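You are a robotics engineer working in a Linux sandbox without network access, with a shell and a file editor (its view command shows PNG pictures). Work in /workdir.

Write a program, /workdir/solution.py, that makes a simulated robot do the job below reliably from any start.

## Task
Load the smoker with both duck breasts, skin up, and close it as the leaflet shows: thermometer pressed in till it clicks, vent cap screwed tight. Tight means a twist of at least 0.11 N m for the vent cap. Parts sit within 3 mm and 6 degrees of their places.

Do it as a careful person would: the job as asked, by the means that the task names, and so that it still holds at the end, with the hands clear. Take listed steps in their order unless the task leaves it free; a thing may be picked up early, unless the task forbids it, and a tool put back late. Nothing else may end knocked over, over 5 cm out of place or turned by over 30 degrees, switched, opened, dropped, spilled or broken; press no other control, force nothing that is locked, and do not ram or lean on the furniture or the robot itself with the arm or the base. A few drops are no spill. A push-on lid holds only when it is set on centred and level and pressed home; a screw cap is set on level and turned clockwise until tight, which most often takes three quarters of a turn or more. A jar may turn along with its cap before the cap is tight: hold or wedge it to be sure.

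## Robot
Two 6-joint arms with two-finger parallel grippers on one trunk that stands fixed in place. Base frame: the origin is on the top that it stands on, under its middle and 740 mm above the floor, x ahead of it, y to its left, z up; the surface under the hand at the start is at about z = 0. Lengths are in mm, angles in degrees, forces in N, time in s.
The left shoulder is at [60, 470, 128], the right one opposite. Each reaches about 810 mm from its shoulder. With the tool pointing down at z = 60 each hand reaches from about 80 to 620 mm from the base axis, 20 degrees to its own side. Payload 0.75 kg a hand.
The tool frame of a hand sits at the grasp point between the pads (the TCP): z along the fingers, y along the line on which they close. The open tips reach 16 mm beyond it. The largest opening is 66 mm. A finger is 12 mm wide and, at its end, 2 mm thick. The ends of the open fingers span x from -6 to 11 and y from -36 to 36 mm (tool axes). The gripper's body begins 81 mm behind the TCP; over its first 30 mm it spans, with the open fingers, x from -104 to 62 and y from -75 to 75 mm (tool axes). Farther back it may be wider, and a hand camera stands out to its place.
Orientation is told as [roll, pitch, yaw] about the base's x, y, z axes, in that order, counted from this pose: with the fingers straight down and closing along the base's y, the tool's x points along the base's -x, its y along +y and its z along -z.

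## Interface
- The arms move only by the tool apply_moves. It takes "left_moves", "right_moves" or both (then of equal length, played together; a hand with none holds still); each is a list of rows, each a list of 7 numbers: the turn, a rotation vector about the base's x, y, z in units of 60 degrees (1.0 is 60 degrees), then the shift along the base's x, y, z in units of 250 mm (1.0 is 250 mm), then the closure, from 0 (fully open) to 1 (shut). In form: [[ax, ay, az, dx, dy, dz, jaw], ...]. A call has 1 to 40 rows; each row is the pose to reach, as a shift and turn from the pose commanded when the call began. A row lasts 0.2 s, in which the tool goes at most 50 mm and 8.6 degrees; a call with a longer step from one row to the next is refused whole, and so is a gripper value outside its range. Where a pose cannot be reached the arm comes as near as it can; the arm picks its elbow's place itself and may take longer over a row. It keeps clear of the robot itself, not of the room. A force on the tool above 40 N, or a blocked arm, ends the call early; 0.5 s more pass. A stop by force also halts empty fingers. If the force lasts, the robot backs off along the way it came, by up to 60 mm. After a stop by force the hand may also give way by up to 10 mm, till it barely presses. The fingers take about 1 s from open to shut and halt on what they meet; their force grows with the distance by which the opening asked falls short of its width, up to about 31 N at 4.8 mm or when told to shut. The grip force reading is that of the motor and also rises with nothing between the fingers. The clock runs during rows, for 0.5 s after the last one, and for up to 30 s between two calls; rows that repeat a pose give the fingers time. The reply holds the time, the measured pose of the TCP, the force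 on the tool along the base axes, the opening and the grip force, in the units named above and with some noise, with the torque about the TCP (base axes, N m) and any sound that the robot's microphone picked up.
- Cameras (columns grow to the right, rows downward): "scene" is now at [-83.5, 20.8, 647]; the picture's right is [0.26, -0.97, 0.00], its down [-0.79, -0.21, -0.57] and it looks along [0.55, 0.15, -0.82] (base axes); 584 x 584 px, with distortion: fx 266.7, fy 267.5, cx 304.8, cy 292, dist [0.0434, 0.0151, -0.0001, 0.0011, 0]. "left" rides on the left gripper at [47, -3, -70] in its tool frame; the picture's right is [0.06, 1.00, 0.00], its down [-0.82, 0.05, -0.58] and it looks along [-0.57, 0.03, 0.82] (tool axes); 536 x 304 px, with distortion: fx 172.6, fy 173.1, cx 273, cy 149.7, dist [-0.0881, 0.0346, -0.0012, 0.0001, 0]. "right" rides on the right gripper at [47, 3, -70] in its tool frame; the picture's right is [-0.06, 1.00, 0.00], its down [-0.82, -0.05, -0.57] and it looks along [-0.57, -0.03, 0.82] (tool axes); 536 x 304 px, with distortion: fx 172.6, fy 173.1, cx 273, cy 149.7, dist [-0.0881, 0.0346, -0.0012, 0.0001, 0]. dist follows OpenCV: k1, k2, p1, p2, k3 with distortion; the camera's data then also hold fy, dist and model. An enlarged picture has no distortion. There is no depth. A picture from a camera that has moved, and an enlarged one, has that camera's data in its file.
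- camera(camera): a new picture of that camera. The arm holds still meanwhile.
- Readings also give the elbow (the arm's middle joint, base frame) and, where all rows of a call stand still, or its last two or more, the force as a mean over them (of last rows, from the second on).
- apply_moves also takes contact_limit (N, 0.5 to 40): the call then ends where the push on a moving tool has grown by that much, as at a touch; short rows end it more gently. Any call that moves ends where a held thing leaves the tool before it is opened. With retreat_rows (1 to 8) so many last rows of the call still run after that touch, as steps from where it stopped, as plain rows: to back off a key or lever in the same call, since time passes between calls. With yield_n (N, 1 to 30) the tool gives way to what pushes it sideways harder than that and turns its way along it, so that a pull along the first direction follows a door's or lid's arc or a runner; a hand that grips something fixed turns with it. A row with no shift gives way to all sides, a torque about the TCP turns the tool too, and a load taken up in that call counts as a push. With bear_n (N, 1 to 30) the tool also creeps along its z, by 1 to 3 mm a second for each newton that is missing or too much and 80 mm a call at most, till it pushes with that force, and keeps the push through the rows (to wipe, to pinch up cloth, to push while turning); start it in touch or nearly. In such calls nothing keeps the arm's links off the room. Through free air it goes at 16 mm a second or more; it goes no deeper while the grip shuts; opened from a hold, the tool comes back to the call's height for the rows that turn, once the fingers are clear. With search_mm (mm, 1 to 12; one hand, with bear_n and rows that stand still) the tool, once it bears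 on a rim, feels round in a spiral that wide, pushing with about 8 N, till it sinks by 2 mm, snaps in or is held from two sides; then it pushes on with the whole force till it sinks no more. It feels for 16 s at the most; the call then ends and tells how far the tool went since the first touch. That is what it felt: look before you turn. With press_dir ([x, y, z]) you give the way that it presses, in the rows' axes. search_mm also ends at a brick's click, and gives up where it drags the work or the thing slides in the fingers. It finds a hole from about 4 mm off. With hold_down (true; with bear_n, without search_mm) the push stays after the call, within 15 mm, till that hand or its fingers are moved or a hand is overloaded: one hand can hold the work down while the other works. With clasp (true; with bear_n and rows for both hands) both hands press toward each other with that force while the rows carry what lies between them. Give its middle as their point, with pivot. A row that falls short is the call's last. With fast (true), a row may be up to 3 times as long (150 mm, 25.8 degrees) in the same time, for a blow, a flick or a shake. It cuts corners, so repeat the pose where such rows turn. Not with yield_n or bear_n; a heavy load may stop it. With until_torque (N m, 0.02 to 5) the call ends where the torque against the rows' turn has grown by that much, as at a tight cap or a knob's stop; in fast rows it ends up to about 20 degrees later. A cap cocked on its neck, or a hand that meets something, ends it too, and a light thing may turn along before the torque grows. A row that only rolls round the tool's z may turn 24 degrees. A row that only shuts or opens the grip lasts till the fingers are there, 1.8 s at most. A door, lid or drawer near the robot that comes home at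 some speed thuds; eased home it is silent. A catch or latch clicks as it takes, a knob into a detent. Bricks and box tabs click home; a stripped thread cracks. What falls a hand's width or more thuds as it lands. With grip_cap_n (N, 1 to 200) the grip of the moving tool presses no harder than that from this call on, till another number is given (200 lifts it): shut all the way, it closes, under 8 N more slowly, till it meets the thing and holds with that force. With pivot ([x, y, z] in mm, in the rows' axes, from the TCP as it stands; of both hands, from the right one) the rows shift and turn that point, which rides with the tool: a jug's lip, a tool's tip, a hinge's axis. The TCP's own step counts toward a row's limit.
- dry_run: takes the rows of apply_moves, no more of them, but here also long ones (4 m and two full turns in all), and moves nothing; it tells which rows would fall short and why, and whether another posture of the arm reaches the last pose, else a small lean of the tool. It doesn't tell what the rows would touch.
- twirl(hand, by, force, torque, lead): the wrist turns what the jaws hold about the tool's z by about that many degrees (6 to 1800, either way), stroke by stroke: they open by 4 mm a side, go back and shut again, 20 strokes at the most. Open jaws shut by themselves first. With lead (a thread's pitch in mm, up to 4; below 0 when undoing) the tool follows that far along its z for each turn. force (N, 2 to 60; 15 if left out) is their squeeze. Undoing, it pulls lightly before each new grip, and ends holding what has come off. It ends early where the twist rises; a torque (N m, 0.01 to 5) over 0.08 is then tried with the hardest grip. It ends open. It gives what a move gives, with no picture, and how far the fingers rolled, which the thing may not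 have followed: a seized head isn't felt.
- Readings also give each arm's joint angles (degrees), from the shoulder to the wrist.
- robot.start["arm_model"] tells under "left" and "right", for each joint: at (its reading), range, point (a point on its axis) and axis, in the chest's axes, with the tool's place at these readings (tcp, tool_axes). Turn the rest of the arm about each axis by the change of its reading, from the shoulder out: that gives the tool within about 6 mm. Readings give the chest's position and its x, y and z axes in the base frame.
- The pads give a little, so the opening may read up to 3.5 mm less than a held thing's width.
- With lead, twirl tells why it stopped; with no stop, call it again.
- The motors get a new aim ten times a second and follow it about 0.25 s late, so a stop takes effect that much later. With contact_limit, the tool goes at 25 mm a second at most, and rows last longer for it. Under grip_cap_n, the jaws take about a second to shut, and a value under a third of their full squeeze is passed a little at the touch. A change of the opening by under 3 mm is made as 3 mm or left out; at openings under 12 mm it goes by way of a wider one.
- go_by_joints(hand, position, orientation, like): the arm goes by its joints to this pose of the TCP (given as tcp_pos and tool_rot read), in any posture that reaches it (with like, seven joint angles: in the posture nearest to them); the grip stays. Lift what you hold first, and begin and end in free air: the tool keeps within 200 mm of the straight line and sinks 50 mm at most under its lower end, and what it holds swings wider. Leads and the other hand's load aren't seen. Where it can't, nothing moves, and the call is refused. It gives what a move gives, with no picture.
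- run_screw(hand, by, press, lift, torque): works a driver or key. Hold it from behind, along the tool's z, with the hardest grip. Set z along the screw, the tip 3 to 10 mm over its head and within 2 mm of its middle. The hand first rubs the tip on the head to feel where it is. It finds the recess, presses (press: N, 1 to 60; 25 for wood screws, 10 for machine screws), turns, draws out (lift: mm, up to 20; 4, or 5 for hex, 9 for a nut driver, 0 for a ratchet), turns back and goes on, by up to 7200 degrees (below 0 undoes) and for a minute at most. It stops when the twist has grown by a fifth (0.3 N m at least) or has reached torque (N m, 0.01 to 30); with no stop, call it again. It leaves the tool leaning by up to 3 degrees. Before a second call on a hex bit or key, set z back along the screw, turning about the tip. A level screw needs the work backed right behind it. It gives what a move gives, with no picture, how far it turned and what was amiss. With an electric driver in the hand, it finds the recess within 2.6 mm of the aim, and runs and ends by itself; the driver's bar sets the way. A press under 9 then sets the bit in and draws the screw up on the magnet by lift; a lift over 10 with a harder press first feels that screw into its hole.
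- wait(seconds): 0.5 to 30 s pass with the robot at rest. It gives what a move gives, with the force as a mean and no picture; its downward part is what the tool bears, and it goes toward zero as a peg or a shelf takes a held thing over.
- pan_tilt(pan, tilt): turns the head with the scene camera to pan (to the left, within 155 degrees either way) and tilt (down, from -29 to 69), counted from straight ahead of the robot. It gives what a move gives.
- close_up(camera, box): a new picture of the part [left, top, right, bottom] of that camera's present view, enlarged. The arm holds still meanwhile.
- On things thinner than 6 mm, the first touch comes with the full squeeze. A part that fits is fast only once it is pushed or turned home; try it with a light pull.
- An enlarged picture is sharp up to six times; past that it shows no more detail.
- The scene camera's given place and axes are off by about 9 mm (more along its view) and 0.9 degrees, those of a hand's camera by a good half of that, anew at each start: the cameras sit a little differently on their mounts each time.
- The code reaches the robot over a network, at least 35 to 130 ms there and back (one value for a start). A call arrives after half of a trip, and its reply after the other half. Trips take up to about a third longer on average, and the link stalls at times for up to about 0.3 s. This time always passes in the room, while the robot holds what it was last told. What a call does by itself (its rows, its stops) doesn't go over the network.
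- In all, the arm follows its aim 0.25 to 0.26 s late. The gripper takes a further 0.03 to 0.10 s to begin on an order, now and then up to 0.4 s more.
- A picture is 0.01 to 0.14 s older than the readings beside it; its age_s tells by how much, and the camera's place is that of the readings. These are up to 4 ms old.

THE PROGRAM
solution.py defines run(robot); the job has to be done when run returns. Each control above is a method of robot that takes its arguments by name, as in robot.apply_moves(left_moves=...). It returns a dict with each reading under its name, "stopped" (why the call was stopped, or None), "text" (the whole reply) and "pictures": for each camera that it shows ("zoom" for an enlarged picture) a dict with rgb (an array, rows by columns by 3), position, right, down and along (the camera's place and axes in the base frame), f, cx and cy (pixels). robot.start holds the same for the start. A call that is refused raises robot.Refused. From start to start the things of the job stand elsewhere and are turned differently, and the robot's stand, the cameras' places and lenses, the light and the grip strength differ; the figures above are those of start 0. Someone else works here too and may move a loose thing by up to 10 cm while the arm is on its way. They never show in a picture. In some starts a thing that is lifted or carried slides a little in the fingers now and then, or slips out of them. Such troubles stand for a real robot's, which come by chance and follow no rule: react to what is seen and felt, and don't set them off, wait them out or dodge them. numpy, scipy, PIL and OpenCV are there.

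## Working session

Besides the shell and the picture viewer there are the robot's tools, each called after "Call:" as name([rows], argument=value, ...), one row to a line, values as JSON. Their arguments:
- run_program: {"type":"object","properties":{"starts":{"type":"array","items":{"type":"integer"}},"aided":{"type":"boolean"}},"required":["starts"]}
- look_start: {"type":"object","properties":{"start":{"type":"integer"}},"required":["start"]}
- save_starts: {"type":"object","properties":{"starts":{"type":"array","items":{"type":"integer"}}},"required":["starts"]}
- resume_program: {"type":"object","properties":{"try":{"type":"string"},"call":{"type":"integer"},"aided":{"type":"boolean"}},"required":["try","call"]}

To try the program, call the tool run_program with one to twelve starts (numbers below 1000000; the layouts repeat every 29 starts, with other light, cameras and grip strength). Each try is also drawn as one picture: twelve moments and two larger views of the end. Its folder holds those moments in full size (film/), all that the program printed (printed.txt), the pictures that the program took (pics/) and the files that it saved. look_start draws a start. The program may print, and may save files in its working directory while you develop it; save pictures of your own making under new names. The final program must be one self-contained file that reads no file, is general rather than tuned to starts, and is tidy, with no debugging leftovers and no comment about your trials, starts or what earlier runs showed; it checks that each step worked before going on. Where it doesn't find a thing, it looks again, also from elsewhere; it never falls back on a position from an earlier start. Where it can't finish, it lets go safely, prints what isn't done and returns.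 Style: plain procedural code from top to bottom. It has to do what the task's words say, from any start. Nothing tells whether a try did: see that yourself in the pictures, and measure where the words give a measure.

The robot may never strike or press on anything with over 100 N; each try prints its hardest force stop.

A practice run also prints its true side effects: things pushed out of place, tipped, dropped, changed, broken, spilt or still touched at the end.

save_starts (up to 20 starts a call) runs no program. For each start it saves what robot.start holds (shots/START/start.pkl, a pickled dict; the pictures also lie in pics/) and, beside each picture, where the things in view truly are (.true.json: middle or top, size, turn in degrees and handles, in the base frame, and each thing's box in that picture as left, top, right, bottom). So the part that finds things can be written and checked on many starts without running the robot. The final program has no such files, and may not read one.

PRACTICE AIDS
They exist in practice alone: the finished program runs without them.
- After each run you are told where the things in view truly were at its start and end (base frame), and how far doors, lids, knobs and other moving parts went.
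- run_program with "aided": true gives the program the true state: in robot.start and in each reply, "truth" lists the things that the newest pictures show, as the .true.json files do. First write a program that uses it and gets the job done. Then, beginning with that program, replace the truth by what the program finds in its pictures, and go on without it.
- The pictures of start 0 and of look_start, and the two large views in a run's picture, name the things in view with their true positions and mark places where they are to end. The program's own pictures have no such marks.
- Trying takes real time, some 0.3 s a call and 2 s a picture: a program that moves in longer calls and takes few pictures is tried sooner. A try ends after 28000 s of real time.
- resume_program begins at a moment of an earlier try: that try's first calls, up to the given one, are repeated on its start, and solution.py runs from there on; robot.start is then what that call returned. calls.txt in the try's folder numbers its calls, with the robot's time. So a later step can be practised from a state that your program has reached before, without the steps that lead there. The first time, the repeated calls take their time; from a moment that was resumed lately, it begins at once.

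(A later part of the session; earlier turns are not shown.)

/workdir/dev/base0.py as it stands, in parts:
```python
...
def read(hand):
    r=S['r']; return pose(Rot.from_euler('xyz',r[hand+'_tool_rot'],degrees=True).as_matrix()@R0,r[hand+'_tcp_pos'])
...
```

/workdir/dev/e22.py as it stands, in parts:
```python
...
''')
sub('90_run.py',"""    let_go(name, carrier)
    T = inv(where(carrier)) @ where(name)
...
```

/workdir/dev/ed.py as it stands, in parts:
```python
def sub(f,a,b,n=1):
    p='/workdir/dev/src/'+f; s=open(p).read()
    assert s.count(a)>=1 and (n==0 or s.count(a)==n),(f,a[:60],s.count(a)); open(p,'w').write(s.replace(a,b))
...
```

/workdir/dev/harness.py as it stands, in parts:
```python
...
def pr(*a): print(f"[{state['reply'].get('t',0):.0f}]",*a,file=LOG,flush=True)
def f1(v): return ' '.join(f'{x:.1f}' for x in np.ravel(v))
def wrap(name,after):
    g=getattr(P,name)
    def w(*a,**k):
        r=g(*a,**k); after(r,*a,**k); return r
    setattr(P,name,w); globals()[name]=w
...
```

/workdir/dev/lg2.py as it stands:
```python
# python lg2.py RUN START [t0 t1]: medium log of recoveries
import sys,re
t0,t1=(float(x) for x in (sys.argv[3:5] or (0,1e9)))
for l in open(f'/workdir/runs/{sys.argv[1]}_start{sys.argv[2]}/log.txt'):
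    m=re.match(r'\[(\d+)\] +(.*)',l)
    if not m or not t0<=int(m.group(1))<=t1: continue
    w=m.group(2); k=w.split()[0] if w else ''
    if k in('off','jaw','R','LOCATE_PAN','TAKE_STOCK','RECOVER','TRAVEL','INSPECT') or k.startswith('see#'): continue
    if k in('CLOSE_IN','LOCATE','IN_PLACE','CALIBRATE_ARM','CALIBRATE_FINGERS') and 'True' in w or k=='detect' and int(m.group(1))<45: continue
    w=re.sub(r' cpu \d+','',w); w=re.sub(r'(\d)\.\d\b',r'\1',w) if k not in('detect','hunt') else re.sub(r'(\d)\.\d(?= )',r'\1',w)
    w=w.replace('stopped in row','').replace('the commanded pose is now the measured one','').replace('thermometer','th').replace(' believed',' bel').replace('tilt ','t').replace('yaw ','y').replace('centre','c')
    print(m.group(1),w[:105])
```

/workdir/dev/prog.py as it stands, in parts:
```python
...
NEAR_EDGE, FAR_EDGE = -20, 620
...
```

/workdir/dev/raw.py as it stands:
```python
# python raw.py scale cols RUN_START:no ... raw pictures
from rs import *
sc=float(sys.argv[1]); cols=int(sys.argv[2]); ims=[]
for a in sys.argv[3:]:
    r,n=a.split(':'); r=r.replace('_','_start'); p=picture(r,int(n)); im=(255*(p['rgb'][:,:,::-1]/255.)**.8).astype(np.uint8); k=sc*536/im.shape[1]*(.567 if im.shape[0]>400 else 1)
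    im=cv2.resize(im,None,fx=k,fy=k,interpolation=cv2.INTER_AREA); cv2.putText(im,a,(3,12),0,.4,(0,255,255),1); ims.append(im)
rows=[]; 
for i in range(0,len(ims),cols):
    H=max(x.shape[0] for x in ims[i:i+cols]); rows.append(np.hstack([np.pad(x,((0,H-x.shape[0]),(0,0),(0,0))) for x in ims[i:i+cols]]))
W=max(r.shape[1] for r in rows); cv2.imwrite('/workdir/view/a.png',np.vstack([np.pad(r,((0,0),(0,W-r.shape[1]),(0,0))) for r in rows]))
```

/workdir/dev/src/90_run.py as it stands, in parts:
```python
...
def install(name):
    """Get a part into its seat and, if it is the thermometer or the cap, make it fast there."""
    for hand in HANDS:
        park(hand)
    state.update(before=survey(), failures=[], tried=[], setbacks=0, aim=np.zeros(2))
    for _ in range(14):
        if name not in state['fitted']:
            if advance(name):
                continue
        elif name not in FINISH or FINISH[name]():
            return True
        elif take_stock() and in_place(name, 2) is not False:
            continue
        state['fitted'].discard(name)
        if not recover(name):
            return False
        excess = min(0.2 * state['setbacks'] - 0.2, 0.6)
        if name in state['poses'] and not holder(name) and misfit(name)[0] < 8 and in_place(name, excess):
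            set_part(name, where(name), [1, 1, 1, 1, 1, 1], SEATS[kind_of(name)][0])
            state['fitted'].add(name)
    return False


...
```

```bash
cd /workdir/dev; cat ../solution.py | head -3; python lg2.py 037 439 2>/dev/null | grep -v "detect\|hunt" | head -60; grep -A8 Traceback ../runs/037_start439/log.txt
```

```text
import sys; sys.path.insert(0,'/workdir/dev')
from exp17 import run
1069 TRUE th -283 35 -2 y-72 t92 c 61 -22 23 | bel -305 28 20 t80
1092 PLAN th none
1108 TRUE th -283 35 -2 y-72 t92 c 61 -22 23 | bel -308 27 21 t93
1132 PLAN th none
1152 TRUE th -283 35 -2 y-72 t92 c 61 -22 23 | bel -308 27 20 t93
1177 PLAN th left seat lean 64 98 0 -15 165 span 512
1212 TEXT left hand out of reach, approached as far as the arm can: row 3 (row 3: the arm would meet the robot
1212 CLOSE_IN th left False
1215 TAKE th left False
1223 TRUE th -283 35 -2 y-72 t92 c 61 -22 23 | bel -308 27 21 t93
1260 PLAN th left seat lean 16 98 0 -15 180 span 387
1280 CLOSE_IN th left False
1283 TAKE th left False
1287 TRUE th -283 35 -2 y-72 t92 c 61 -22 23 | bel -308 27 22 t93
1326 PLAN th none
1351 TEXT right hand out of reach, approached as far as the arm can: row 7 (row 7: the arm would meet the robo
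1354 NUDGE th None
1358 TRUE th -283 35 -2 y-72 t92 c 61 -22 23 | bel -177 18 101 t62
1424 PLAN th none
1424 NUDGE th None
1440 TRUE th -283 35 -2 y-72 t92 c 61 -22 23 | bel -306 26 17 t89
1480 PLAN th none
1511 NUDGE th None
1516 TRUE th -315 25 -12 y-89 t62 c 36 -44 13 | bel -337 35 0 t62
1568 PLAN th left hand lean 108 220 0 220 105 span 445
1593 CLOSE_IN th left False
1596 TAKE th left False
1606 TRUE th -315 25 -12 y-89 t62 c 36 -44 13 | bel -337 35 0 t62
1643 PLAN th none
1679 NUDGE th None
1687 TRUE th -245 48 50 y180 t180 c 90 6 25 | bel -243 47 40 t179
1717 PLAN th right hand lean 164 260 0 260 -90 span 451
1751 TAKE th right True
1751 PLAN th right hand lean 163 260 0 260 -90 span 464
1761 PLAN th left seat lean 24 98 0 -15 105 span 412
1786 TAKE th left True
1786 HAND_OVER th True
1786 PLAN th left seat lean 26 98 0 -15 105 span 416
1797 PUT th True
1806 SEATED th left True
1806 TRUE th 98 -0 93 y159 t0 | bel 97 1 92 t1
1826 TEXT heard: snap
1831 PRESS_THERMOMETER True
1831 INSTALL th True
1831 TRUE lid 0 -0 87 y-0 t0 | bel -0 1 88 t1
1831 TRUE th 98 -0 72 y160 t0 | bel 98 1 72 t1
1831 END ['cup', 'duck1', 'duck2', 'lid', 'puck', 'rack', 'th', 'tray']
```

```bash
cd /workdir/dev; python - <<'E'
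from ed import *
sub('90_run.py',"for _ in range(14):","for _ in range(20):")
E
./build.sh; awk 'length>140{print FILENAME": "FNR}' src/*.py; cat >> harness.py <<'E'
wrap('level_places',lambda r,c,n: pr('  level',c,n,*[f1(x) for x in r]))
E
printf "import sys; sys.path.insert(0,'/workdir/dev')\nfrom exp12 import run\n" > ../solution.py
```

```text
(no output)
```

Call:
run_program(starts=[455,439,453,449,438,1010,1011,1012,1013,1014], aided=true)

```text
start 455: the program ran to its end; ended at 844 s after 970 calls; force stops 0; side effects: none; picture: runs/038_start455/film.png
truly, at the start (base frame, mm): smoker pan middle [343.0, 71.0, 47.0], turned -154.0 degrees; steel cup middle [306.0, 273.0, 17.0], turned -25.0 degrees; oak chip puck middle [430.0, 279.0, 19.0], turned 111.0 degrees; drip tray middle [295.0, 460.0, 20.0], turned -90.0 degrees; wire rack middle [460.0, 460.0, 37.0], turned -90.0 degrees; duck breast middle [282.0, -168.0, 22.0], turned 106.0 degrees; duck breast middle [280.0, -305.0, 22.0], turned -93.0 degrees; smoker lid middle [511.0, -297.0, 29.0], turned 91.0 degrees; dial thermometer middle [363.0, -380.0, 22.0], turned -111.0 degrees; vent cap middle [154.0, -135.0, 9.0], turned 96.0 degrees; duck board middle [373.0, -260.0, 22.0], turned -90.0 degrees; rack board middle [373.0, 415.0, 5.0], turned -90.0 degrees; smoker leaflet middle [647.0, 132.0, 133.0], turned -88.0 degrees
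truly, at the end (base frame, mm): smoker pan middle [343.0, 71.0, 47.0], turned -154.0 degrees; steel cup middle [343.0, 73.0, 12.0], turned -30.0 degrees; oak chip puck middle [343.0, 72.0, 19.0], turned 93.0 degrees; drip tray middle [343.0, 73.0, 41.0], turned -155.0 degrees; wire rack middle [343.0, 72.0, 62.0], turned -155.0 degrees; duck breast middle [298.0, 50.0, 75.0], turned -155.0 degrees; smoker lid middle [344.0, 71.0, 107.0], turned 26.0 degrees; dial thermometer middle [433.0, 113.0, 97.0], turned -19.0 degrees; vent cap middle [265.0, 33.0, 107.0], turned 87.0 degrees; blue tea towel middle [324.0, -539.0, 27.0], its own corners [[218.0, -469.0, 1.0], [353.0, -543.0, 1.0], [464.0, -525.0, 4.0], [230.0, -510.0, 38.0]], 15% lying open; rack board middle [373.0, 415.0, 5.0], turned -90.0 degrees; duck board middle [373.0, -260.0, 22.0], turned -90.0 degrees
The smoker is loaded and closed.

start 439: the program ran to its end; ended at 921 s after 1032 calls; force stops 0; side effects: none; picture: runs/038_start439/film.png
truly, at the start (base frame, mm): smoker pan middle [333.0, 65.0, 47.0], turned -155.0 degrees; steel cup middle [294.0, 300.0, 17.0], turned -89.0 degrees; oak chip puck middle [431.0, 294.0, 19.0], turned -98.0 degrees; drip tray middle [296.0, 476.0, 20.0], turned -93.0 degrees; wire rack middle [460.0, 460.0, 37.0], turned -90.0 degrees; duck breast middle [199.0, -296.0, 19.0], turned -73.0 degrees; duck breast middle [315.0, -337.0, 22.0], turned 6.0 degrees; smoker lid middle [443.0, -249.0, 29.0], turned -89.0 degrees; dial thermometer middle [233.0, -377.0, 22.0], turned -16.0 degrees; vent cap middle [260.0, -122.0, 18.0], turned -74.0 degrees; duck board middle [374.0, -270.0, 22.0], turned -89.0 degrees; smoker leaflet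 middle [646.0, 106.0, 133.0], turned -90.0 degrees; rack board middle [373.0, 415.0, 5.0], turned -90.0 degrees
truly, at the end (base frame, mm): smoker pan middle [333.0, 66.0, 47.0], turned -155.0 degrees; steel cup middle [334.0, 66.0, 12.0], turned -110.0 degrees; drip tray middle [334.0, 66.0, 41.0], turned -155.0 degrees; wire rack middle [333.0, 65.0, 62.0], turned -155.0 degrees; duck breast middle [377.0, 86.0, 75.0], turned 24.0 degrees; duck breast middle [289.0, 44.0, 75.0], turned 26.0 degrees; smoker lid middle [334.0, 67.0, 107.0], turned 25.0 degrees; dial thermometer middle [422.0, 109.0, 97.0], turned -4.0 degrees; vent cap middle [254.0, 30.0, 107.0], turned -93.0 degrees; blue tea towel middle [324.0, -539.0, 27.0], its own corners [[218.0, -469.0, 1.0], [353.0, -543.0, 1.0], [464.0, -525.0, 4.0], [230.0, -510.0, 38.0]], 15% lying open; rack board middle [373.0, 415.0, 5.0], turned -90.0 degrees; duck board middle [376.0, -271.0, 22.0], turned -89.0 degrees
The smoker is loaded and closed.

start 453: the program ran to its end; ended at 794 s after 861 calls; force stops 0; side effects: none; picture: runs/038_start453/film.png
truly, at the start (base frame, mm): smoker pan middle [357.0, 118.0, 47.0], turned -92.0 degrees; steel cup middle [280.0, 331.0, 17.0], turned -6.0 degrees; oak chip puck middle [397.0, 336.0, 19.0], turned -121.0 degrees; drip tray middle [264.0, 529.0, 20.0], turned 115.0 degrees; wire rack middle [456.0, 528.0, 37.0], turned -88.0 degrees; duck breast middle [280.0, -165.0, 22.0], turned -85.0 degrees; duck breast middle [280.0, -255.0, 22.0], turned -93.0 degrees; smoker lid middle [443.0, -190.0, 29.0], turned -90.0 degrees; dial thermometer middle [283.0, -333.0, 22.0], turned 99.0 degrees; vent cap middle [171.0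, -50.0, 9.0], turned -36.0 degrees; duck board middle [373.0, -210.0, 22.0], turned -90.0 degrees; smoker leaflet middle [650.0, 147.0, 133.0], turned -89.0 degrees; rack board middle [370.0, 480.0, 5.0], turned -88.0 degrees
truly, at the end (base frame, mm): smoker pan middle [356.0, 119.0, 47.0], turned -92.0 degrees; steel cup middle [356.0, 118.0, 12.0], turned -26.0 degrees; oak chip puck middle [357.0, 118.0, 19.0], turned -153.0 degrees; drip tray middle [355.0, 118.0, 41.0], turned 88.0 degrees; wire rack middle [355.0, 117.0, 62.0], turned -92.0 degrees; smoker lid middle [355.0, 120.0, 107.0], turned -92.0 degrees; dial thermometer middle [352.0, 22.0, 97.0], turned 96.0 degrees; vent cap middle [359.0, 208.0, 107.0], turned 10.0 degrees; blue tea towel middle [324.0, -489.0, 27.0], its own corners [[218.0, -419.0, 1.0], [353.0, -493.0, 1.0], [464.0, -475.0, 4.0], [230.0, -460.0, 38.0]], 15% lying open; rack board middle [370.0, 480.0, 5.0], turned -88.0 degrees; duck board middle [373.0, -210.0, 22.0], turned -90.0 degrees
The smoker is loaded and closed.

start 449: the program ran to its end; ended at 832 s after 811 calls; force stops 0; side effects: none; picture: runs/038_start449/film.png
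truly, at the start (base frame, mm): smoker pan middle [353.0, 0.0, 47.0], turned 25.0 degrees; steel cup middle [218.0, 225.0, 17.0], turned -167.0 degrees; oak chip puck middle [348.0, 196.0, 16.0], turned -125.0 degrees; drip tray middle [288.0, 414.0, 20.0], turned -90.0 degrees; wire rack middle [453.0, 415.0, 37.0], turned -90.0 degrees; duck breast middle [266.0, -215.0, 22.0], turned 122.0 degrees; duck breast middle [280.0, -355.0, 22.0], turned -93.0 degrees; smoker lid middle [443.0, -290.0, 29.0], turned -90.0 degrees; dial thermometer middle [280.0, -434.0, 34.0], turned -152.0 degrees; vent cap middle [86.0, -263.0, 9.0], turned -15.0 degrees; duck board middle [373.0, -310.0, 22.0], turned -90.0 degrees; smoker leaflet middle [644.0, 31.0, 133.0], turned -90.0 degrees; rack board middle [366.0, 370.0, 5.0], turned -90.0 degrees
truly, at the end (base frame, mm): smoker pan middle [353.0, 0.0, 47.0], turned 25.0 degrees; steel cup middle [352.0, -1.0, 12.0], turned -171.0 degrees; oak chip puck middle [352.0, -1.0, 19.0], turned -163.0 degrees; drip tray middle [353.0, 0.0, 41.0], turned -155.0 degrees; wire rack middle [353.0, 0.0, 62.0], turned -155.0 degrees; duck breast middle [399.0, 21.0, 75.0], turned -155.0 degrees; duck breast middle [308.0, -21.0, 75.0], turned 25.0 degrees; smoker lid middle [352.0, -1.0, 107.0], turned 25.0 degrees; dial thermometer middle [441.0, 40.0, 97.0], turned -63.0 degrees; vent cap middle [272.0, -38.0, 107.0], turned -33.0 degrees; blue tea towel middle [324.0, -589.0, 27.0], its own corners [[218.0, -520.0, 1.0], [353.0, -593.0, 1.0], [464.0, -575.0, 4.0], [229.0, -560.0, 38.0]], 15% lying open; rack board middle [366.0, 370.0, 5.0], turned -90.0 degrees; duck board middle [373.0, -310.0, 22.0], turned -90.0 degrees
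The smoker is loaded and closed.

start 438: the program ran to its end; ended at 872 s after 875 calls; force stops 0; side effects: none; picture: runs/038_start438/film.png
truly, at the start (base frame, mm): smoker pan middle [348.0, 236.0, 47.0], turned -160.0 degrees; steel cup middle [263.0, 435.0, 17.0], turned -90.0 degrees; oak chip puck middle [458.0, 437.0, 19.0], turned -20.0 degrees; drip tray middle [242.0, 627.0, 20.0], turned -11.0 degrees; wire rack middle [460.0, 610.0, 37.0], turned -90.0 degrees; duck breast middle [309.0, -28.0, 22.0], turned -171.0 degrees; duck breast middle [280.0, -155.0, 22.0], turned -93.0 degrees; smoker lid middle [443.0, -90.0, 29.0], turned -90.0 degrees; dial thermometer middle [263.0, -230.0, 35.0], turned -90.0 degrees; vent cap middle [182.0, -33.0, 9.0], turned 52.0 degrees; blue tea towel middle [324.0, -389.0, 27.0], its own corners [[218.0, -320.0, 1.0], [353.0, -393.0, 1.0], [464.0, -375.0, 4.0], [229.0, -360.0, 38.0]], 15% lying open; rack board middle [373.0, 565.0, 5.0], turned -90.0 degrees; duck board middle [373.0, -110.0, 22.0], turned -90.0 degrees
truly, at the end (base frame, mm): smoker pan middle [348.0, 236.0, 47.0], turned -160.0 degrees; steel cup middle [349.0, 236.0, 12.0], turned -116.0 degrees; oak chip puck middle [349.0, 236.0, 19.0], turned -47.0 degrees; drip tray middle [349.0, 235.0, 41.0], turned -160.0 degrees; wire rack middle [348.0, 234.0, 62.0], turned -160.0 degrees; duck breast middle [301.0, 218.0, 75.0], turned -159.0 degrees; duck breast middle [395.0, 253.0, 75.0], turned 20.0 degrees; smoker lid middle [349.0, 236.0, 107.0], turned 20.0 degrees; dial thermometer middle [442.0, 269.0, 97.0], turned -144.0 degrees; vent cap middle [267.0, 206.0, 107.0], turned 77.0 degrees; blue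 tea towel middle [324.0, -389.0, 27.0], its own corners [[218.0, -320.0, 1.0], [353.0, -393.0, 1.0], [464.0, -375.0, 4.0], [229.0, -360.0, 38.0]], 15% lying open; rack board middle [373.0, 565.0, 5.0], turned -90.0 degrees
The smoker is loaded and closed.

start 1010: the program ran to its end; ended at 751 s after 776 calls; force stops 0; side effects: none; picture: runs/038_start1010/film.png
truly, at the start (base frame, mm): smoker pan middle [340.0, -12.0, 47.0], turned -13.0 degrees; steel cup middle [216.0, 187.0, 17.0], turned 140.0 degrees; oak chip puck middle [370.0, 174.0, 19.0], turned -56.0 degrees; drip tray middle [291.0, 367.0, 20.0], turned -92.0 degrees; wire rack middle [456.0, 362.0, 37.0], turned -92.0 degrees; duck breast middle [280.0, -315.0, 22.0], turned -85.0 degrees; duck breast middle [280.0, -405.0, 22.0], turned -93.0 degrees; smoker lid middle [443.0, -340.0, 29.0], turned -90.0 degrees; dial thermometer middle [263.0, -480.0, 35.0], turned -90.0 degrees; vent cap middle [153.0, -210.0, 9.0], turned -41.0 degrees; duck board middle [373.0, -360.0, 22.0], turned -90.0 degrees; smoker leaflet middle [652.0, -11.0, 133.0], turned -90.0 degrees; rack board middle [368.0, 320.0, 5.0], turned -92.0 degrees
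truly, at the end (base frame, mm): smoker pan middle [340.0, -12.0, 47.0], turned -13.0 degrees; oak chip puck middle [342.0, -12.0, 19.0], turned -71.0 degrees; drip tray middle [340.0, -12.0, 41.0], turned 167.0 degrees; wire rack middle [340.0, -13.0, 62.0], turned 167.0 degrees; duck breast middle [387.0, -23.0, 75.0], turned -13.0 degrees; smoker lid middle [339.0, -13.0, 107.0], turned -13.0 degrees; dial thermometer middle [434.0, -36.0, 97.0], turned -14.0 degrees; vent cap middle [253.0, 8.0, 107.0], turned -41.0 degrees; blue tea towel middle [324.0, -639.0, 27.0], its own corners [[218.0, -569.0, 1.0], [353.0, -643.0, 1.0], [464.0, -625.0, 4.0], [230.0, -610.0, 38.0]], 15% lying open; duck board middle [373.0, -360.0, 22.0], turned -90.0 degrees; rack board middle [368.0, 320.0, 5.0], turned -92.0 degrees
The smoker is loaded and closed.

start 1011: the program ran to its end; ended at 697 s after 728 calls; force stops 0; side effects: none; picture: runs/038_start1011/film.png
truly, at the start (base frame, mm): smoker pan middle [326.0, 85.0, 47.0], turned -175.0 degrees; steel cup middle [291.0, 298.0, 14.0], turned -154.0 degrees; oak chip puck middle [394.0, 300.0, 17.0], turned -165.0 degrees; drip tray middle [294.0, 518.0, 20.0], turned -91.0 degrees; wire rack middle [459.0, 514.0, 37.0], turned -91.0 degrees; duck breast middle [125.0, -157.0, 13.0], turned 158.0 degrees; duck breast middle [280.0, -255.0, 22.0], turned -93.0 degrees; smoker lid middle [509.0, -257.0, 27.0], turned 103.0 degrees; dial thermometer middle [275.0, -342.0, 35.0], turned -100.0 degrees; vent cap middle [127.0, -285.0, 9.0], turned -170.0 degrees; duck board middle [373.0, -210.0, 22.0], turned -90.0 degrees; smoker leaflet middle [643.0, 120.0, 133.0], turned -90.0 degrees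; rack board middle [371.0, 471.0, 5.0], turned -91.0 degrees
truly, at the end (base frame, mm): smoker pan middle [326.0, 85.0, 47.0], turned -175.0 degrees; steel cup middle [327.0, 85.0, 12.0], turned -163.0 degrees; oak chip puck middle [327.0, 84.0, 19.0], turned -178.0 degrees; drip tray middle [327.0, 83.0, 41.0], turned -175.0 degrees; wire rack middle [326.0, 83.0, 62.0], turned -175.0 degrees; duck breast middle [277.0, 78.0, 75.0], turned 6.0 degrees; smoker lid middle [327.0, 84.0, 107.0], turned 5.0 degrees; dial thermometer middle [424.0, 93.0, 97.0], turned -2.0 degrees; vent cap middle [239.0, 76.0, 107.0], turned 125.0 degrees; blue tea towel middle [324.0, -489.0, 27.0], its own corners [[218.0, -419.0, 1.0], [353.0, -493.0, 1.0], [464.0, -475.0, 4.0], [230.0, -460.0, 38.0]], 15% lying open; rack board middle [371.0, 471.0, 5.0], turned -91.0 degrees; duck board middle [373.0, -210.0, 22.0], turned -90.0 degrees
The smoker is loaded and closed.

start 1012: the program ran to its end; ended at 1776 s after 1303 calls; force stops 0; side effects: blue towel was pushed out of place; picture: runs/038_start1012/film.png
truly, at the start (base frame, mm): smoker pan middle [371.0, 27.0, 47.0], turned -7.0 degrees; steel cup middle [236.0, 219.0, 17.0], turned 19.0 degrees; oak chip puck middle [397.0, 225.0, 19.0], turned 175.0 degrees; drip tray middle [295.0, 410.0, 20.0], turned -90.0 degrees; wire rack middle [460.0, 410.0, 37.0], turned -90.0 degrees; duck breast middle [280.0, -265.0, 22.0], turned -85.0 degrees; duck breast middle [280.0, -355.0, 22.0], turned -93.0 degrees; smoker lid middle [443.0, -290.0, 29.0], turned -90.0 degrees; dial thermometer middle [292.0, -523.0, 27.0], turned 141.0 degrees; vent cap middle [168.0, -205.0, 9.0], turned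 105.0 degrees; duck board middle [373.0, -310.0, 22.0], turned -90.0 degrees; smoker leaflet middle [644.0, 57.0, 133.0], turned -90.0 degrees; rack board middle [373.0, 365.0, 5.0], turned -90.0 degrees
truly, at the end (base frame, mm): smoker pan middle [371.0, 28.0, 47.0], turned -8.0 degrees; steel cup middle [370.0, 27.0, 12.0], turned 28.0 degrees; oak chip puck middle [371.0, 28.0, 19.0], turned 168.0 degrees; drip tray middle [371.0, 26.0, 41.0], turned 172.0 degrees; wire rack middle [371.0, 27.0, 62.0], turned 172.0 degrees; duck breast middle [320.0, 34.0, 75.0], turned -8.0 degrees; smoker lid middle [372.0, 29.0, 107.0], turned -8.0 degrees; dial thermometer middle [469.0, 15.0, 97.0], turned -162.0 degrees; vent cap middle [285.0, 40.0, 107.0], turned 143.0 degrees; rack board middle [373.0, 365.0, 5.0], turned -90.0 degrees; duck board middle [373.0, -310.0, 22.0], turned -90.0 degrees; blue tea towel middle [297.0, -120.0, 33.0], its own corners [[210.0, -133.0, 1.0], [302.0, -357.0, 10.0], [532.0, -113.0, 1.0], [361.0, 13.0, 119.0]], 48% lying open
The smoker is loaded and closed.

start 1013: the program ran to its end; ended at 851 s after 958 calls; force stops 0; side effects: none; picture: runs/038_start1013/film.png
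truly, at the start (base frame, mm): smoker pan middle [314.0, 27.0, 47.0], turned -88.0 degrees; steel cup middle [263.0, 235.0, 17.0], turned -90.0 degrees; oak chip puck middle [436.0, 214.0, 19.0], turned -177.0 degrees; drip tray middle [254.0, 428.0, 20.0], turned -100.0 degrees; wire rack middle [460.0, 410.0, 37.0], turned -90.0 degrees; duck breast middle [224.0, -260.0, 22.0], turned -108.0 degrees; duck breast middle [280.0, -355.0, 22.0], turned -93.0 degrees; smoker lid middle [443.0, -290.0, 29.0], turned -90.0 degrees; dial thermometer middle [263.0, -430.0, 35.0], turned -90.0 degrees; vent cap middle [257.0, -154.0, 15.0], turned 28.0 degrees; duck board middle [373.0, -310.0, 22.0], turned -90.0 degrees; rack board middle [373.0, 365.0, 5.0], turned -90.0 degrees; smoker leaflet middle [641.0, -27.0, 133.0], turned -90.0 degrees
truly, at the end (base frame, mm): smoker pan middle [314.0, 27.0, 47.0], turned -88.0 degrees; steel cup middle [315.0, 28.0, 12.0], turned -102.0 degrees; oak chip puck middle [316.0, 29.0, 19.0], turned 155.0 degrees; drip tray middle [316.0, 28.0, 41.0], turned -89.0 degrees; wire rack middle [315.0, 28.0, 62.0], turned -89.0 degrees; smoker lid middle [314.0, 28.0, 107.0], turned -89.0 degrees; dial thermometer middle [317.0, -70.0, 97.0], turned -41.0 degrees; vent cap middle [312.0, 116.0, 107.0], turned -38.0 degrees; blue tea towel middle [324.0, -589.0, 27.0], its own corners [[218.0, -520.0, 1.0], [353.0, -593.0, 1.0], [464.0, -575.0, 4.0], [229.0, -560.0, 38.0]], 15% lying open; rack board middle [373.0, 365.0, 5.0], turned -90.0 degrees; duck board middle [373.0, -310.0, 22.0], turned -90.0 degrees
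The smoker is loaded and closed.

start 1014: the program ran to its end; ended at 796 s after 807 calls; force stops 0; side effects: none; picture: runs/038_start1014/film.png
truly, at the start (base frame, mm): smoker pan middle [313.0, -64.0, 47.0], turned -17.0 degrees; steel cup middle [262.0, 148.0, 17.0], turned 29.0 degrees; oak chip puck middle [429.0, 184.0, 19.0], turned -39.0 degrees; drip tray middle [278.0, 354.0, 20.0], turned -87.0 degrees; wire rack middle [443.0, 363.0, 37.0], turned -87.0 degrees; duck breast middle [280.0, -315.0, 22.0], turned -85.0 degrees; duck breast middle [280.0, -405.0, 22.0], turned -93.0 degrees; smoker lid middle [443.0, -340.0, 29.0], turned -90.0 degrees; dial thermometer middle [263.0, -480.0, 35.0], turned -90.0 degrees; vent cap middle [50.0, -245.0, 9.0], turned 14.0 degrees; duck board middle [373.0, -360.0, 22.0], turned -90.0 degrees; smoker leaflet middle [648.0, -37.0, 133.0], turned -91.0 degrees; rack board middle [358.0, 314.0, 5.0], turned -87.0 degrees
truly, at the end (base frame, mm): smoker pan middle [312.0, -63.0, 47.0], turned -17.0 degrees; steel cup middle [312.0, -62.0, 12.0], turned 58.0 degrees; oak chip puck middle [311.0, -62.0, 19.0], turned -55.0 degrees; drip tray middle [313.0, -63.0, 41.0], turned -17.0 degrees; wire rack middle [313.0, -64.0, 62.0], turned 163.0 degrees; duck breast middle [359.0, -79.0, 75.0], turned -17.0 degrees; smoker lid middle [312.0, -64.0, 107.0], turned -17.0 degrees; dial thermometer middle [405.0, -92.0, 97.0], turned -33.0 degrees; vent cap middle [228.0, -38.0, 107.0], turned -26.0 degrees; blue tea towel middle [324.0, -639.0, 27.0], its own corners [[218.0, -569.0, 1.0], [353.0, -643.0, 1.0], [464.0, -625.0, 4.0], [230.0, -610.0, 38.0]], 15% lying open;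 duck board middle [373.0, -360.0, 22.0], turned -90.0 degrees; rack board middle [358.0, 314.0, 5.0], turned -87.0 degrees
The smoker is loaded and closed.
```

```bash
cd /workdir/dev; python lg.py 038
```

```text
== 1010 L24 cu:l8 pu:l8 tr:l8 ra:l13 du1:r0 [306 close_in duck2 right] [309 take duck2 right] du2:r8 li:r8 th:r16 ca:r0 END t751 cpu73
      cup 1,0,4 | puc 2,0,10 | tra 0,0,30 y0 | rac 0,-1,34 y0 | duc -51,0,62 y-1 | duc 48,-0,62 y0 | lid -1,-1,88 y0 | the 97,-2,72 | cap -89,-0,98
== 1011 L25 cu:l0 pu:l0 tr:l0 ra:l0 du1:r16 du2:l24 li:r24 th:r40 ca:r16 END t697 cpu74
      cup 1,-0,4 | puc 1,-1,10 | tra 1,-2,30 y0 | rac -0,-2,34 y0 | duc -49,-3,62 y1 | duc 50,-1,62 y1 | lid 1,-1,88 y0 | the 98,-1,72 | cap -88,-1,98
== 1012 L26 cu:l8 pu:l8 tr:l8 ra:l10 du1:r8 du2:r24 li:r16 [452 SLIP] [452 take thermometer right] [507 close_in thermometer right] [510 take thermometer right] [548 inspect thermometer] [578 plan thermometer none] [578 nudge thermometer] [612 plan thermometer none] [612 nudge thermometer] [668 inspect thermometer] [686 inspect thermometer] [713 plan thermometer none] [713 nudge thermometer] [727 inspect thermometer] [782 close_in thermometer left] [785 take thermometer left] [842 close_in thermometer right] [846 take thermometer right] [903 close_in thermometer right] [906 take thermometer right] [965 close_in thermometer right] [968 take thermometer right] [1028 close_in thermometer right] [1031 take thermometer right] [1092 close_in thermometer right] [1094 take thermometer right] [1149 close_in thermometer left] [1152 take thermometer left] [1196 plan thermometer none] [1196 nudge thermometer] [
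      cup -1,-1,4 | puc 0,0,10 | tra 0,-2,30 y0 | rac 0,-1,34 y0 | duc -51,-1,62 y0 | duc 49,1,62 y0 | lid 1,1,88 y0 | the 99,1,72 | cap -87,-0,98
== 1013 L27 [78 SLIP] [78 take cup left] cu:l0 pu:l0 tr:l0 [208 SLIP] [208 travel left false] [208 put tray] tr:l0 [308 in_place tray] [308 seated tray left] [308 in_place tray] tr:l0 ra:l0 du1:r0 du2:r32 li:r16 th:r0 ca:r32 END t851 cpu122
      cup -1,1,4 | puc -2,2,10 | tra -1,2,30 y-1 | rac -1,1,34 y-1 | duc 50,0,62 y0 | duc -50,2,62 y-1 | lid -1,0,88 y-1 | the 97,-0,72 | cap -89,1,98
== 1014 L28 [80 close_in cup left] [84 take cup left] cu:l16 pu:l16 tr:l16 ra:l19 du1:r0 du2:r0 li:r0 th:r8 ca:r0 END t796 cpu79
      cup -0,1,4 | puc -1,1,10 | tra 1,0,30 y0 | rac 1,-1,34 y0 | duc -50,-1,62 y1 | duc 50,-2,62 y0 | lid 0,-1,88 y0 | the 97,-0,72 | cap -88,-1,98
== 438 L3 cu:l0 pu:l0 tr:l0 ra:l0 du1:l8 du2:r16 > du2:l0 li:r0 > li:l0 th:r8 > [512 close_in thermometer left] [515 take thermometer left] th:l24 [632 plan cap none] ca:l0 END t872 cpu128
      cup 1,-0,4 | puc 1,-0,10 | tra 1,-1,30 y0 | rac -1,-2,34 y0 | duc -50,-1,62 y1 | duc 50,-0,62 y0 | lid 1,-0,88 y0 | the 100,-1,72 | cap -86,-0,98
== 439 L4 cu:l0 pu:l0 tr:l0 [210 in_place tray] [210 seated tray left] [210 in_place tray] tr:l0 [253 in_place tray] [253 seated tray left] [253 in_place tray] tr:l0 ra:l0 du1:r16 du2:r0 > du2:l0 [458 in_place duck2] [458 seated duck2 left] [458 in_place duck2] du2:l0 li:r24 th:r40 ca:r8 END t921 cpu103
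      cup 1,-0,4 | puc 2,-1,10 | tra 1,-0,30 y0 | rac -0,-1,34 y0 | duc -49,-1,62 y1 | duc 48,-0,62 y-1 | lid 1,0,88 y0 | the 99,1,72 | cap -87,1,98
== 449 L14 cu:l8 pu:l8 tr:l8 ra:l8 du1:r0 du2:r24 li:r8 th:r32 ca:r0 END t831 cpu72
      cup -1,-0,4 | puc -1,-0,10 | tra 0,0,30 y0 | rac 0,0,34 y0 | duc -50,-0,62 y0 | duc 51,-0,62 y0 | lid -1,-0,88 y0 | the 97,-1,72 | cap -90,-0,98
== 453 L18 cu:l0 pu:l0 tr:l0 [228 close_in rack left] [231 take rack left] ra:l0 du1:r32 du2:r16 > du2:l16 li:r0 > li:l16 [461 STOP the arm was blocked; the commanded pose is n] [461 travel left false] [461 put lid] th:r16 ca:l0 END t794 cpu118
      cup -1,-0,4 | puc -1,-1,10 | tra -1,1,30 y0 | rac -2,1,34 y0 | duc -50,-1,62 y1 | duc 48,1,62 y0 | lid 1,1,88 y0 | the -97,1,72 | cap 89,0,98
== 455 L20 cu:l0 pu:l0 tr:l0 [202 in_place tray] [202 seated tray left] [202 in_place tray] tr:l0 [249 in_place tray] [249 seated tray left] [249 in_place tray] tr:l0 ra:l0 du1:r16 du2:r16 > du2:l16 li:r24 th:r48 ca:r8 END t844 cpu97
      cup 1,2,4 | puc 0,1,10 | tra 1,2,30 y-1 | rac 0,1,34 y-1 | duc -50,1,62 y-1 | duc 50,1,62 y-1 | lid 1,-0,88 y0 | the 99,-2,72 | cap -87,0,98
```

```bash
cd /workdir/dev; python lg2.py 038 1012 2>/dev/null | awk '/th /||/ th/' | head -90
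```

```text
433 detect th right #266 0.26 291 -529 53 y-99 t176
433 hunt th right #266 0.35 292 -524 48 y10 t177
433 detect th right #267 0.42 291 -522 50 y-141 t175
433 hunt th right #267 0.44 291 -522 49 y58 t175
433 PLAN th right hand lean 164 260 0 260 120 span 306
452 STOP  6 (right hand): the held thing left the tool; 
452 TAKE th right False
458 detect th scene #272 0.37 287 -522 51 y173 t176
458 hunt th scene #272 0.39 285 -520 54 y-7 t175
458 hunt th scene #272 0.39 286 -521 52 y0 t175
458 detect th scene #272 0.27 181 53 99 y-4 t60
458 hunt th scene #272 0.34 284 -519 57 y-26 t179
458 TRUE th -16 -558 52 y-153 t175 c 287 -525 27 | bel -11 -556 48 t173
493 detect th right #284 0.34 287 -525 50 y96 t175
493 hunt th right #284 0.37 287 -525 40 y55 t171
493 detect th right #285 0.43 286 -525 49 y-177 t175
493 hunt th right #285 0.47 286 -525 48 y18 t174
493 PLAN th right hand lean 164 260 0 260 -60 span 306
507 CLOSE_IN th right False
510 TAKE th right False
513 detect th scene #288 0.34 287 -522 51 y172 t176
513 hunt th scene #288 0.33 285 -520 53 y-3 t175
513 hunt th scene #288 0.34 285 -520 53 y-0 t175
513 detect th scene #288 0.26 180 53 100 y-4 t59
513 hunt th scene #288 0.34 285 -520 54 y-10 t176
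513 TRUE th -16 -558 52 y-153 t175 c 287 -525 27 | bel -9 -558 45 t173
548 detect th right #300 0.19 294 -499 -4 y90 t52
548 hunt th right #300 0.27 239 -580 10 y26 t76
548 detect th right #301 0.12 242 -576 4 y142 t76
548 hunt th right #301 0.15 243 -589 12 y-2 t78
565 detect th left #302 0.33 506 191 -4 y0 t51
565 hunt th left #302 0.34 587 190 36 y15 t128
565 detect th left #303 0.21 509 196 1 y-0 t51
565 hunt th left #303 0.28 504 202 33 y-5 t40
578 detect th left #305 0.21 508 99 -4 y1 t61
578 hunt th left #305 0.24 572 201 68 y8 t117
578 detect th left #306 0.25 514 236 1 y-0 t64
578 hunt th left #306 0.34 576 171 89 y1 t127
578 PLAN th none
578 NUDGE th None
593 detect th scene #308 0.25 264 -492 3 y0 t3
593 hunt th scene #308 0.44 598 308 92 y19 t99
593 hunt th scene #308 0.25 286 -522 51 y3 t175
593 detect th scene #308 0.24 177 34 100 y-3 t62
593 TRUE th -16 -558 52 y-153 t175 c 287 -525 27 | bel 195 313 85 t98
612 detect th left #320 0.17 493 254 2 y-0 t5
612 hunt th left #320 0.18 519 236 60 y-1 t102
612 detect th left #321 0.19 513 247 1 y-0 t60
612 hunt th left #321 0.29 605 288 2 y20 t77
612 PLAN th none
612 NUDGE th None
632 detect th scene #323 0.30 263 -492 3 y0 t3
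632 hunt th scene #323 0.15 473 196 10 y-2 t45
632 hunt th scene #323 0.26 286 -521 52 y4 t174
632 detect th scene #323 0.26 181 53 99 y-4 t59
632 hunt th scene #323 0.24 286 -521 53 y-7 t175
632 TRUE th -16 -558 52 y-153 t175 c 287 -525 27 | bel -39 -528 4 t3
668 detect th right #335 0.22 332 -498 -4 y90 t58
668 hunt th right #335 0.28 267 -502 2 y-0 t58
668 detect th right #336 0.09 282 -466 4 y0 t4
668 hunt th right #336 0.21 267 -504 5 y-0 t58
686 detect th left #337 0.20 528 245 3 y0 t3
686 hunt th left #337 0.27 562 131 56 y16 t136
686 detect th left #338 0.20 506 187 2 y-0 t47
686 hunt th left #338 0.20 549 160 98 y-12 t140
702 detect th right #339 0.28 506 25 -1 y-3 t58
702 hunt th right #339 0.34 498 -69 0 y13 t52
702 detect th right #340 0.17 506 -120 -0 y-0 t54
702 hunt th right #340 0.30 569 -78 50 y0 t126
713 detect th right #342 0.30 504 29 -2 y-1 t52
713 hunt th right #342 0.26 596 -41 28 y4 t27
713 detect th right #343 0.25 513 33 -1 y-1 t57
713 hunt th right #343 0.24 581 10 42 y-31 t122
713 PLAN th none
713 NUDGE th None
727 detect th scene #345 0.30 287 -522 51 y176 t176
727 hunt th scene #345 0.50 524 -22 -6 y-7 t43
727 hunt th scene #345 0.33 286 -522 51 y4 t175
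727 detect th scene #345 0.27 181 53 99 y-4 t60
727 TRUE th -16 -558 52 y-153 t175 c 287 -525 27 | bel 158 -28 -8 t44
745 detect th left #357 0.32 507 192 -2 y0 t56
745 hunt th left #357 0.33 587 188 37 y15 t122
745 detect th left #358 0.26 512 200 0 y-0 t57
745 hunt th left #358 0.26 512 214 34 y-3 t42
759 detect th left #360 0.25 531 207 10 y-0 t12
759 hunt th left #360 0.26 558 236 52 y-9 t126
759 detect th left #361 0.22 514 196 -0 y-0 t48
759 hunt th left #361 0.21 556 236 60 y1 t132
759 PLAN th left seat lean 64 98 0 -15 -90 span 519
782 CLOSE_IN th left False
```

```bash
cd /workdir/dev; awk -F'[][]' '$2>=433 && $2<=510' ../runs/038_start1012/log.txt | grep -v "detect\|hunt\| s " | cut -c1-150; python raw.py .7 3 038_1012:267 038_1012:269 038_1012:270 038_1012:271 038_1012:286 038_1012:287 038_1012:300 038_1012:335 038_1012:302
```

```text
[433]   jaw r 66 -> 65.8 F0.0 moved -0.2 -0.2 -0.9
[433]   see#268 r thermometer ok q0.58 n92 m0.3 d -0.0 0.1 -1.5 0.3 0.1 -0.0
[433] INSPECT thermometer True cpu 59
[433] LOCATE thermometer True cpu 59
[433] PLAN thermometer right hand lean 164 260.0 0.0 260.0 120 span 306
[442]   jaw r 29 -> 29.0 F0.1 moved 0.4 -0.3 0.2
[442]   see#269 r thermometer FAIL q0.47 n74 m1.7 d 1.0 -0.8 2.9 0.1 -0.2 0.0
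[442]   see#269 r thermometer ok q0.53 n74 m1.1 d 1.0 -0.7 3.8 0.5 0.0 0.0
[446]   see#270 r thermometer ok q0.56 n73 m0.6 d 0.2 -0.0 -0.1 0.2 -0.5 -0.0
[447]   see#271 r thermometer ok q0.50 n63 m0.8 d -0.3 -0.4 -0.6 -0.2 -0.1 0.0
[448] CLOSE_IN thermometer right True cpu 61
[450]   jaw r 0 -> 3.5 F32.9 moved 0.8 -0.3 -0.0
[452]   STOP stopped in row 6 (right hand): the held thing left the tool; the commanded pose is now the measured one
[452] TAKE thermometer right False cpu 61
[453]   jaw r 15 -> 15.1 F0.2 moved 0.1 -0.0 0.1
[458] LOCATE_PAN True cpu 61
[458] TAKE_STOCK thermometer True cpu 104
[458] RECOVER thermometer True cpu 104
[458] TRUE thermometer -16.1 -558.1 52.0 yaw -153 tilt 175 centre 287.0 -525.0 27.0 | believed -11.3 -556.6 48.5 tilt 173
[458]   off thermometer 567.8 -21.6 173.4 xy -11.3 -556.6 F 
[458]   off thermometer 567.8 -21.6 173.4 xy -11.3 -556.6 F 
[493]   jaw r 66 -> 66.1 F0.0 moved -0.6 -0.6 -1.4
[493]   see#286 r thermometer ok q0.61 n93 m0.1 d 0.1 0.1 -1.0 0.3 0.1 0.0
[493] INSPECT thermometer True cpu 112
[493] LOCATE thermometer True cpu 112
[493] PLAN thermometer right hand lean 164 260.0 0.0 260.0 -60 span 306
[507]   jaw r 29 -> 29.0 F0.1 moved 0.8 -1.9 0.6
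[507]   see#287 r thermometer FAIL q0.36 n74 m1.1 d -0.3 -0.3 2.1 0.1 -0.2 -0.1
[507]   see#287 r thermometer FAIL q0.41 n74 m0.8 d -0.5 -0.6 2.7 -0.4 -0.3 1.7
[507] CLOSE_IN thermometer right False cpu 114
[508]   jaw r 29 -> 29.0 F0.1 moved 0.2 -0.0 0.1
[510] TAKE thermometer right False cpu 114
```

View /workdir/view/a.png

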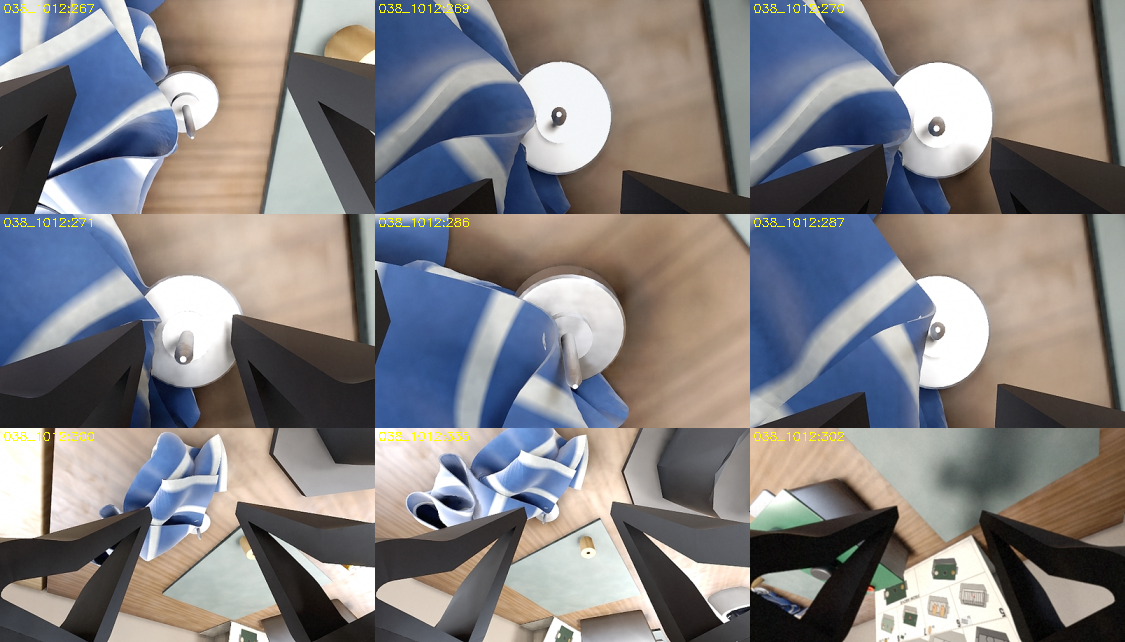

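```bash
cd /workdir/dev; python lg2.py 038 1012 783 1800 2>/dev/null | grep -v "detect\|hunt" | cut -c1-90 | head -70; grep -n "jaw . 0 " ../runs/038_start1012/log.txt | tail -22 | cut -c1-70
```

```text
785 TAKE th left False
795 TRUE th -16 -558 52 y-153 t175 c 287 -525 27 | bel -10 -557 47 t173
830 PLAN th right hand lean 164 260 0 260 -90 span 298
842 CLOSE_IN th right False
846 TAKE th right False
849 TRUE th -16 -558 52 y-153 t175 c 287 -525 27 | bel -10 -557 47 t173
886 PLAN th right hand lean 164 260 0 260 -165 span 263
903 CLOSE_IN th right False
906 TAKE th right False
911 TRUE th -16 -558 52 y-153 t175 c 287 -525 27 | bel -10 -557 47 t174
949 PLAN th right hand lean 164 260 0 260 -120 span 281
965 CLOSE_IN th right False
968 TAKE th right False
973 TRUE th -16 -558 52 y-153 t175 c 287 -525 27 | bel -39 -528 4 t4
1009 PLAN th right hand lean 164 260 0 260 -30 span 301
1028 CLOSE_IN th right False
1031 TAKE th right False
1034 TRUE th -16 -558 52 y-153 t175 c 287 -525 27 | bel -10 -557 46 t173
1073 PLAN th right seat lean 32 98 0 -15 -15 span 221
1092 CLOSE_IN th right False
1094 TAKE th right False
1099 TRUE th -16 -558 52 y-153 t175 c 287 -525 27 | bel -191 2 99 t59
1135 PLAN th left seat lean 32 98 0 -15 120 span 335
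1149 CLOSE_IN th left False
1152 TAKE th left False
1160 TRUE th -16 -558 52 y-153 t175 c 287 -525 27 | bel 112 -100 149 t135
1196 PLAN th none
1196 NUDGE th None
1208 TRUE th -16 -558 52 y-153 t175 c 287 -525 27 | bel 207 -94 54 t135
1274 PLAN th left seat lean 56 98 0 -15 -75 span 555
1300 CLOSE_IN th left False
1304 TAKE th left False
1315 TRUE th -16 -558 52 y-153 t175 c 287 -525 27 | bel -10 -557 46 t173
1353 PLAN th right hand lean 164 260 0 260 120 span 202
1388 TAKE th right True
1388 PLAN th right hand lean 164 260 0 260 120 span 233
1397 PLAN th left seat lean 32 98 0 -15 -15 span 432
1422 TAKE th left True
1422 HAND_OVER th True
1422 PLAN th left seat lean 33 98 0 -15 -15 span 431
1438 PUT th True
1448 SEATED th left True
1448 TRUE th 97 -1 92 y-155 t0 | bel 98 -0 90 t1
1479 TEXT heard: snap
1484 PRESS_THERMOMETER True
1484 INSTALL th True
1497 PLAN cap right seat lean 8 -88 0 15 15 span 274
1508 TAKE cap right True
1508 PLAN cap right seat lean 8 -88 0 15 15 span 288
1528 PUT cap False
1550 TRUE cap -58 -451 179 y119 t4 c 258 -414 188 | bel -56 -447 176 t1
1550 PLAN cap right seat lean 7 -88 0 15 45 span 325
1592 PUT cap True
1607 SEATED cap right True
1607 TRUE cap -87 1 102 y149 t0 | bel -89 0 102 t0
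1648 SCREW_STROKE left False
1690 SCREW_STROKE left False
1732 SCREW_STROKE left False
1766 SCREW_STROKE left True
1770 TIGHTEN_CAP True
1770 INSTALL cap True
1776 TRUE cup -0 -1 4 y36 t0 | bel 0 -0 3 t1
1776 TRUE puck 0 0 9 y176 t0 | bel 0 0 7 t1
1776 TRUE tray 0 -2 30 y-180 t0 | bel 1 -0 30 t0
1776 TRUE rack 0 -1 34 y-180 t0 | bel 0 0 34 t0
1776 TRUE duck1 -51 -1 62 y0 t0 | bel -50 0 62 t0
1776 TRUE duck2 49 0 62 y0 t0 | bel 50 0 62 t0
1776 TRUE lid 0 1 87 y0 t0 | bel -1 -0 87 t1
1776 TRUE th 98 0 72 y-154 t0 | bel 96 -0 71 t1
1776 TRUE cap -86 -0 98 y151 t0 | bel -89 1 98 t0
48:[81]   jaw l 0 -> 54.8 F19.3 moved -0.9 -0.4 -1.3
103:[127]   jaw l 0 -> 45.5 F19.6 moved -1.5 -0.9 -2.2
160:[176]   jaw l 0 -> 17.1 F32.9 moved 0.6 0.8 0.0
213:[217]   jaw l 0 -> 8.4 F33.1 moved -0.3 0.6 -1.4
283:[263]   jaw r 0 -> 51.3 F6.2 moved -0.3 -1.2 -1.5
368:[327]   jaw r 0 -> 51.6 F6.2 moved -0.5 -1.2 -0.8
467:[400]   jaw r 0 -> 37.1 F32.8 moved -1.5 -1.7 -1.0
530:[450]   jaw r 0 -> 3.5 F32.9 moved 0.8 -0.3 -0.0
980:[1386]   jaw r 0 -> 3.8 F32.3 moved 1.5 -0.2 0.3
993:[1412]   jaw l 0 -> 42.3 F33.7 moved -0.8 0.1 1.2
1038:[1457]   jaw l 0 -> 0.0 F25.9 moved 0.8 -1.7 -0.4
1088:[1507]   jaw r 0 -> 31.0 F17.2 moved -0.2 -0.4 -1.4
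1190:[1620]   jaw l 0 -> 31.0 F33.4 moved -0.2 0.3 -1.1
1231:[1662]   jaw l 0 -> 30.7 F33.2 moved 0.2 0.4 0.1
1272:[1704]   jaw l 0 -> 30.7 F32.9 moved 0.5 -0.6 0.5
1313:[1745]   jaw l 0 -> 30.2 F32.9 moved -0.3 0.4 0.3
```

```bash
cd /workdir/dev; python - <<'E'
import glob,re,os
A=[]
for d in sorted(glob.glob('/workdir/runs/0[23]*_start*')):
    s=int(d.split('start')[1])
    if s%29 not in(2,6,21,26) or not os.path.exists(d+'/log.txt'): continue
    L=open(d+'/log.txt').read().split('\n')
    for i,l in enumerate(L):
        if 'PLAN thermometer' in l and 'lean 1' in l and ' hand ' in l:
            nos=[re.search(r'see#(\d+)',m).group(1) for m in L[i-6:i+10] if 'see#' in m and 'thermo' in m and ' s ' not in m]
            res=[m.split('] ')[1][:32] for m in L[i:i+22] if 'TAKE therm' in m][:1]
            print(d[-12:],s%29,l.split('] ')[1][17:],nos,res,os.path.exists(d+'/pics')); break
E
```

```text
024_start176 2 right hand lean 164 260.0 0.0 260.0 150 ['503', '504', '505', '506', '507', '508', '509'] ['TAKE thermometer right True cpu '] True
025_start209 6 right hand lean 164 260.0 0.0 260.0 165 ['567', '568', '569', '570', '571'] ['TAKE thermometer right True cpu '] True
026_start224 21 right hand lean 164 260.0 0.0 260.0 -150 ['276', '277', '278', '279', '280'] ['TAKE thermometer right True cpu '] True
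026_start229 26 right hand lean 164 260.0 0.0 260.0 120 ['272', '273', '273', '274', '275', '275', '276'] ['TAKE thermometer right True cpu '] True
028_start321 2 right hand lean 164 260.0 0.0 260.0 120 span 313 ['410', '411', '412', '413', '414', '414'] ['TAKE thermometer right True cpu '] True
028_start325 6 right hand lean 164 260.0 0.0 260.0 165 span 404 ['423', '424', '425', '426', '427'] ['TAKE thermometer right True cpu '] True
030_start398 21 right hand lean 164 260.0 0.0 260.0 -150 span 251 ['309', '310', '311', '312', '313'] ['TAKE thermometer right True cpu '] True
030_start403 26 right hand lean 164 260.0 0.0 260.0 120 span 299 ['337', '338', '339', '340', '341'] ['TAKE thermometer right True cpu '] True
38_start1012 26 right hand lean 164 260.0 0.0 260.0 120 span 306 ['268', '269', '269', '270', '271'] ['TAKE thermometer right False cpu'] True
```

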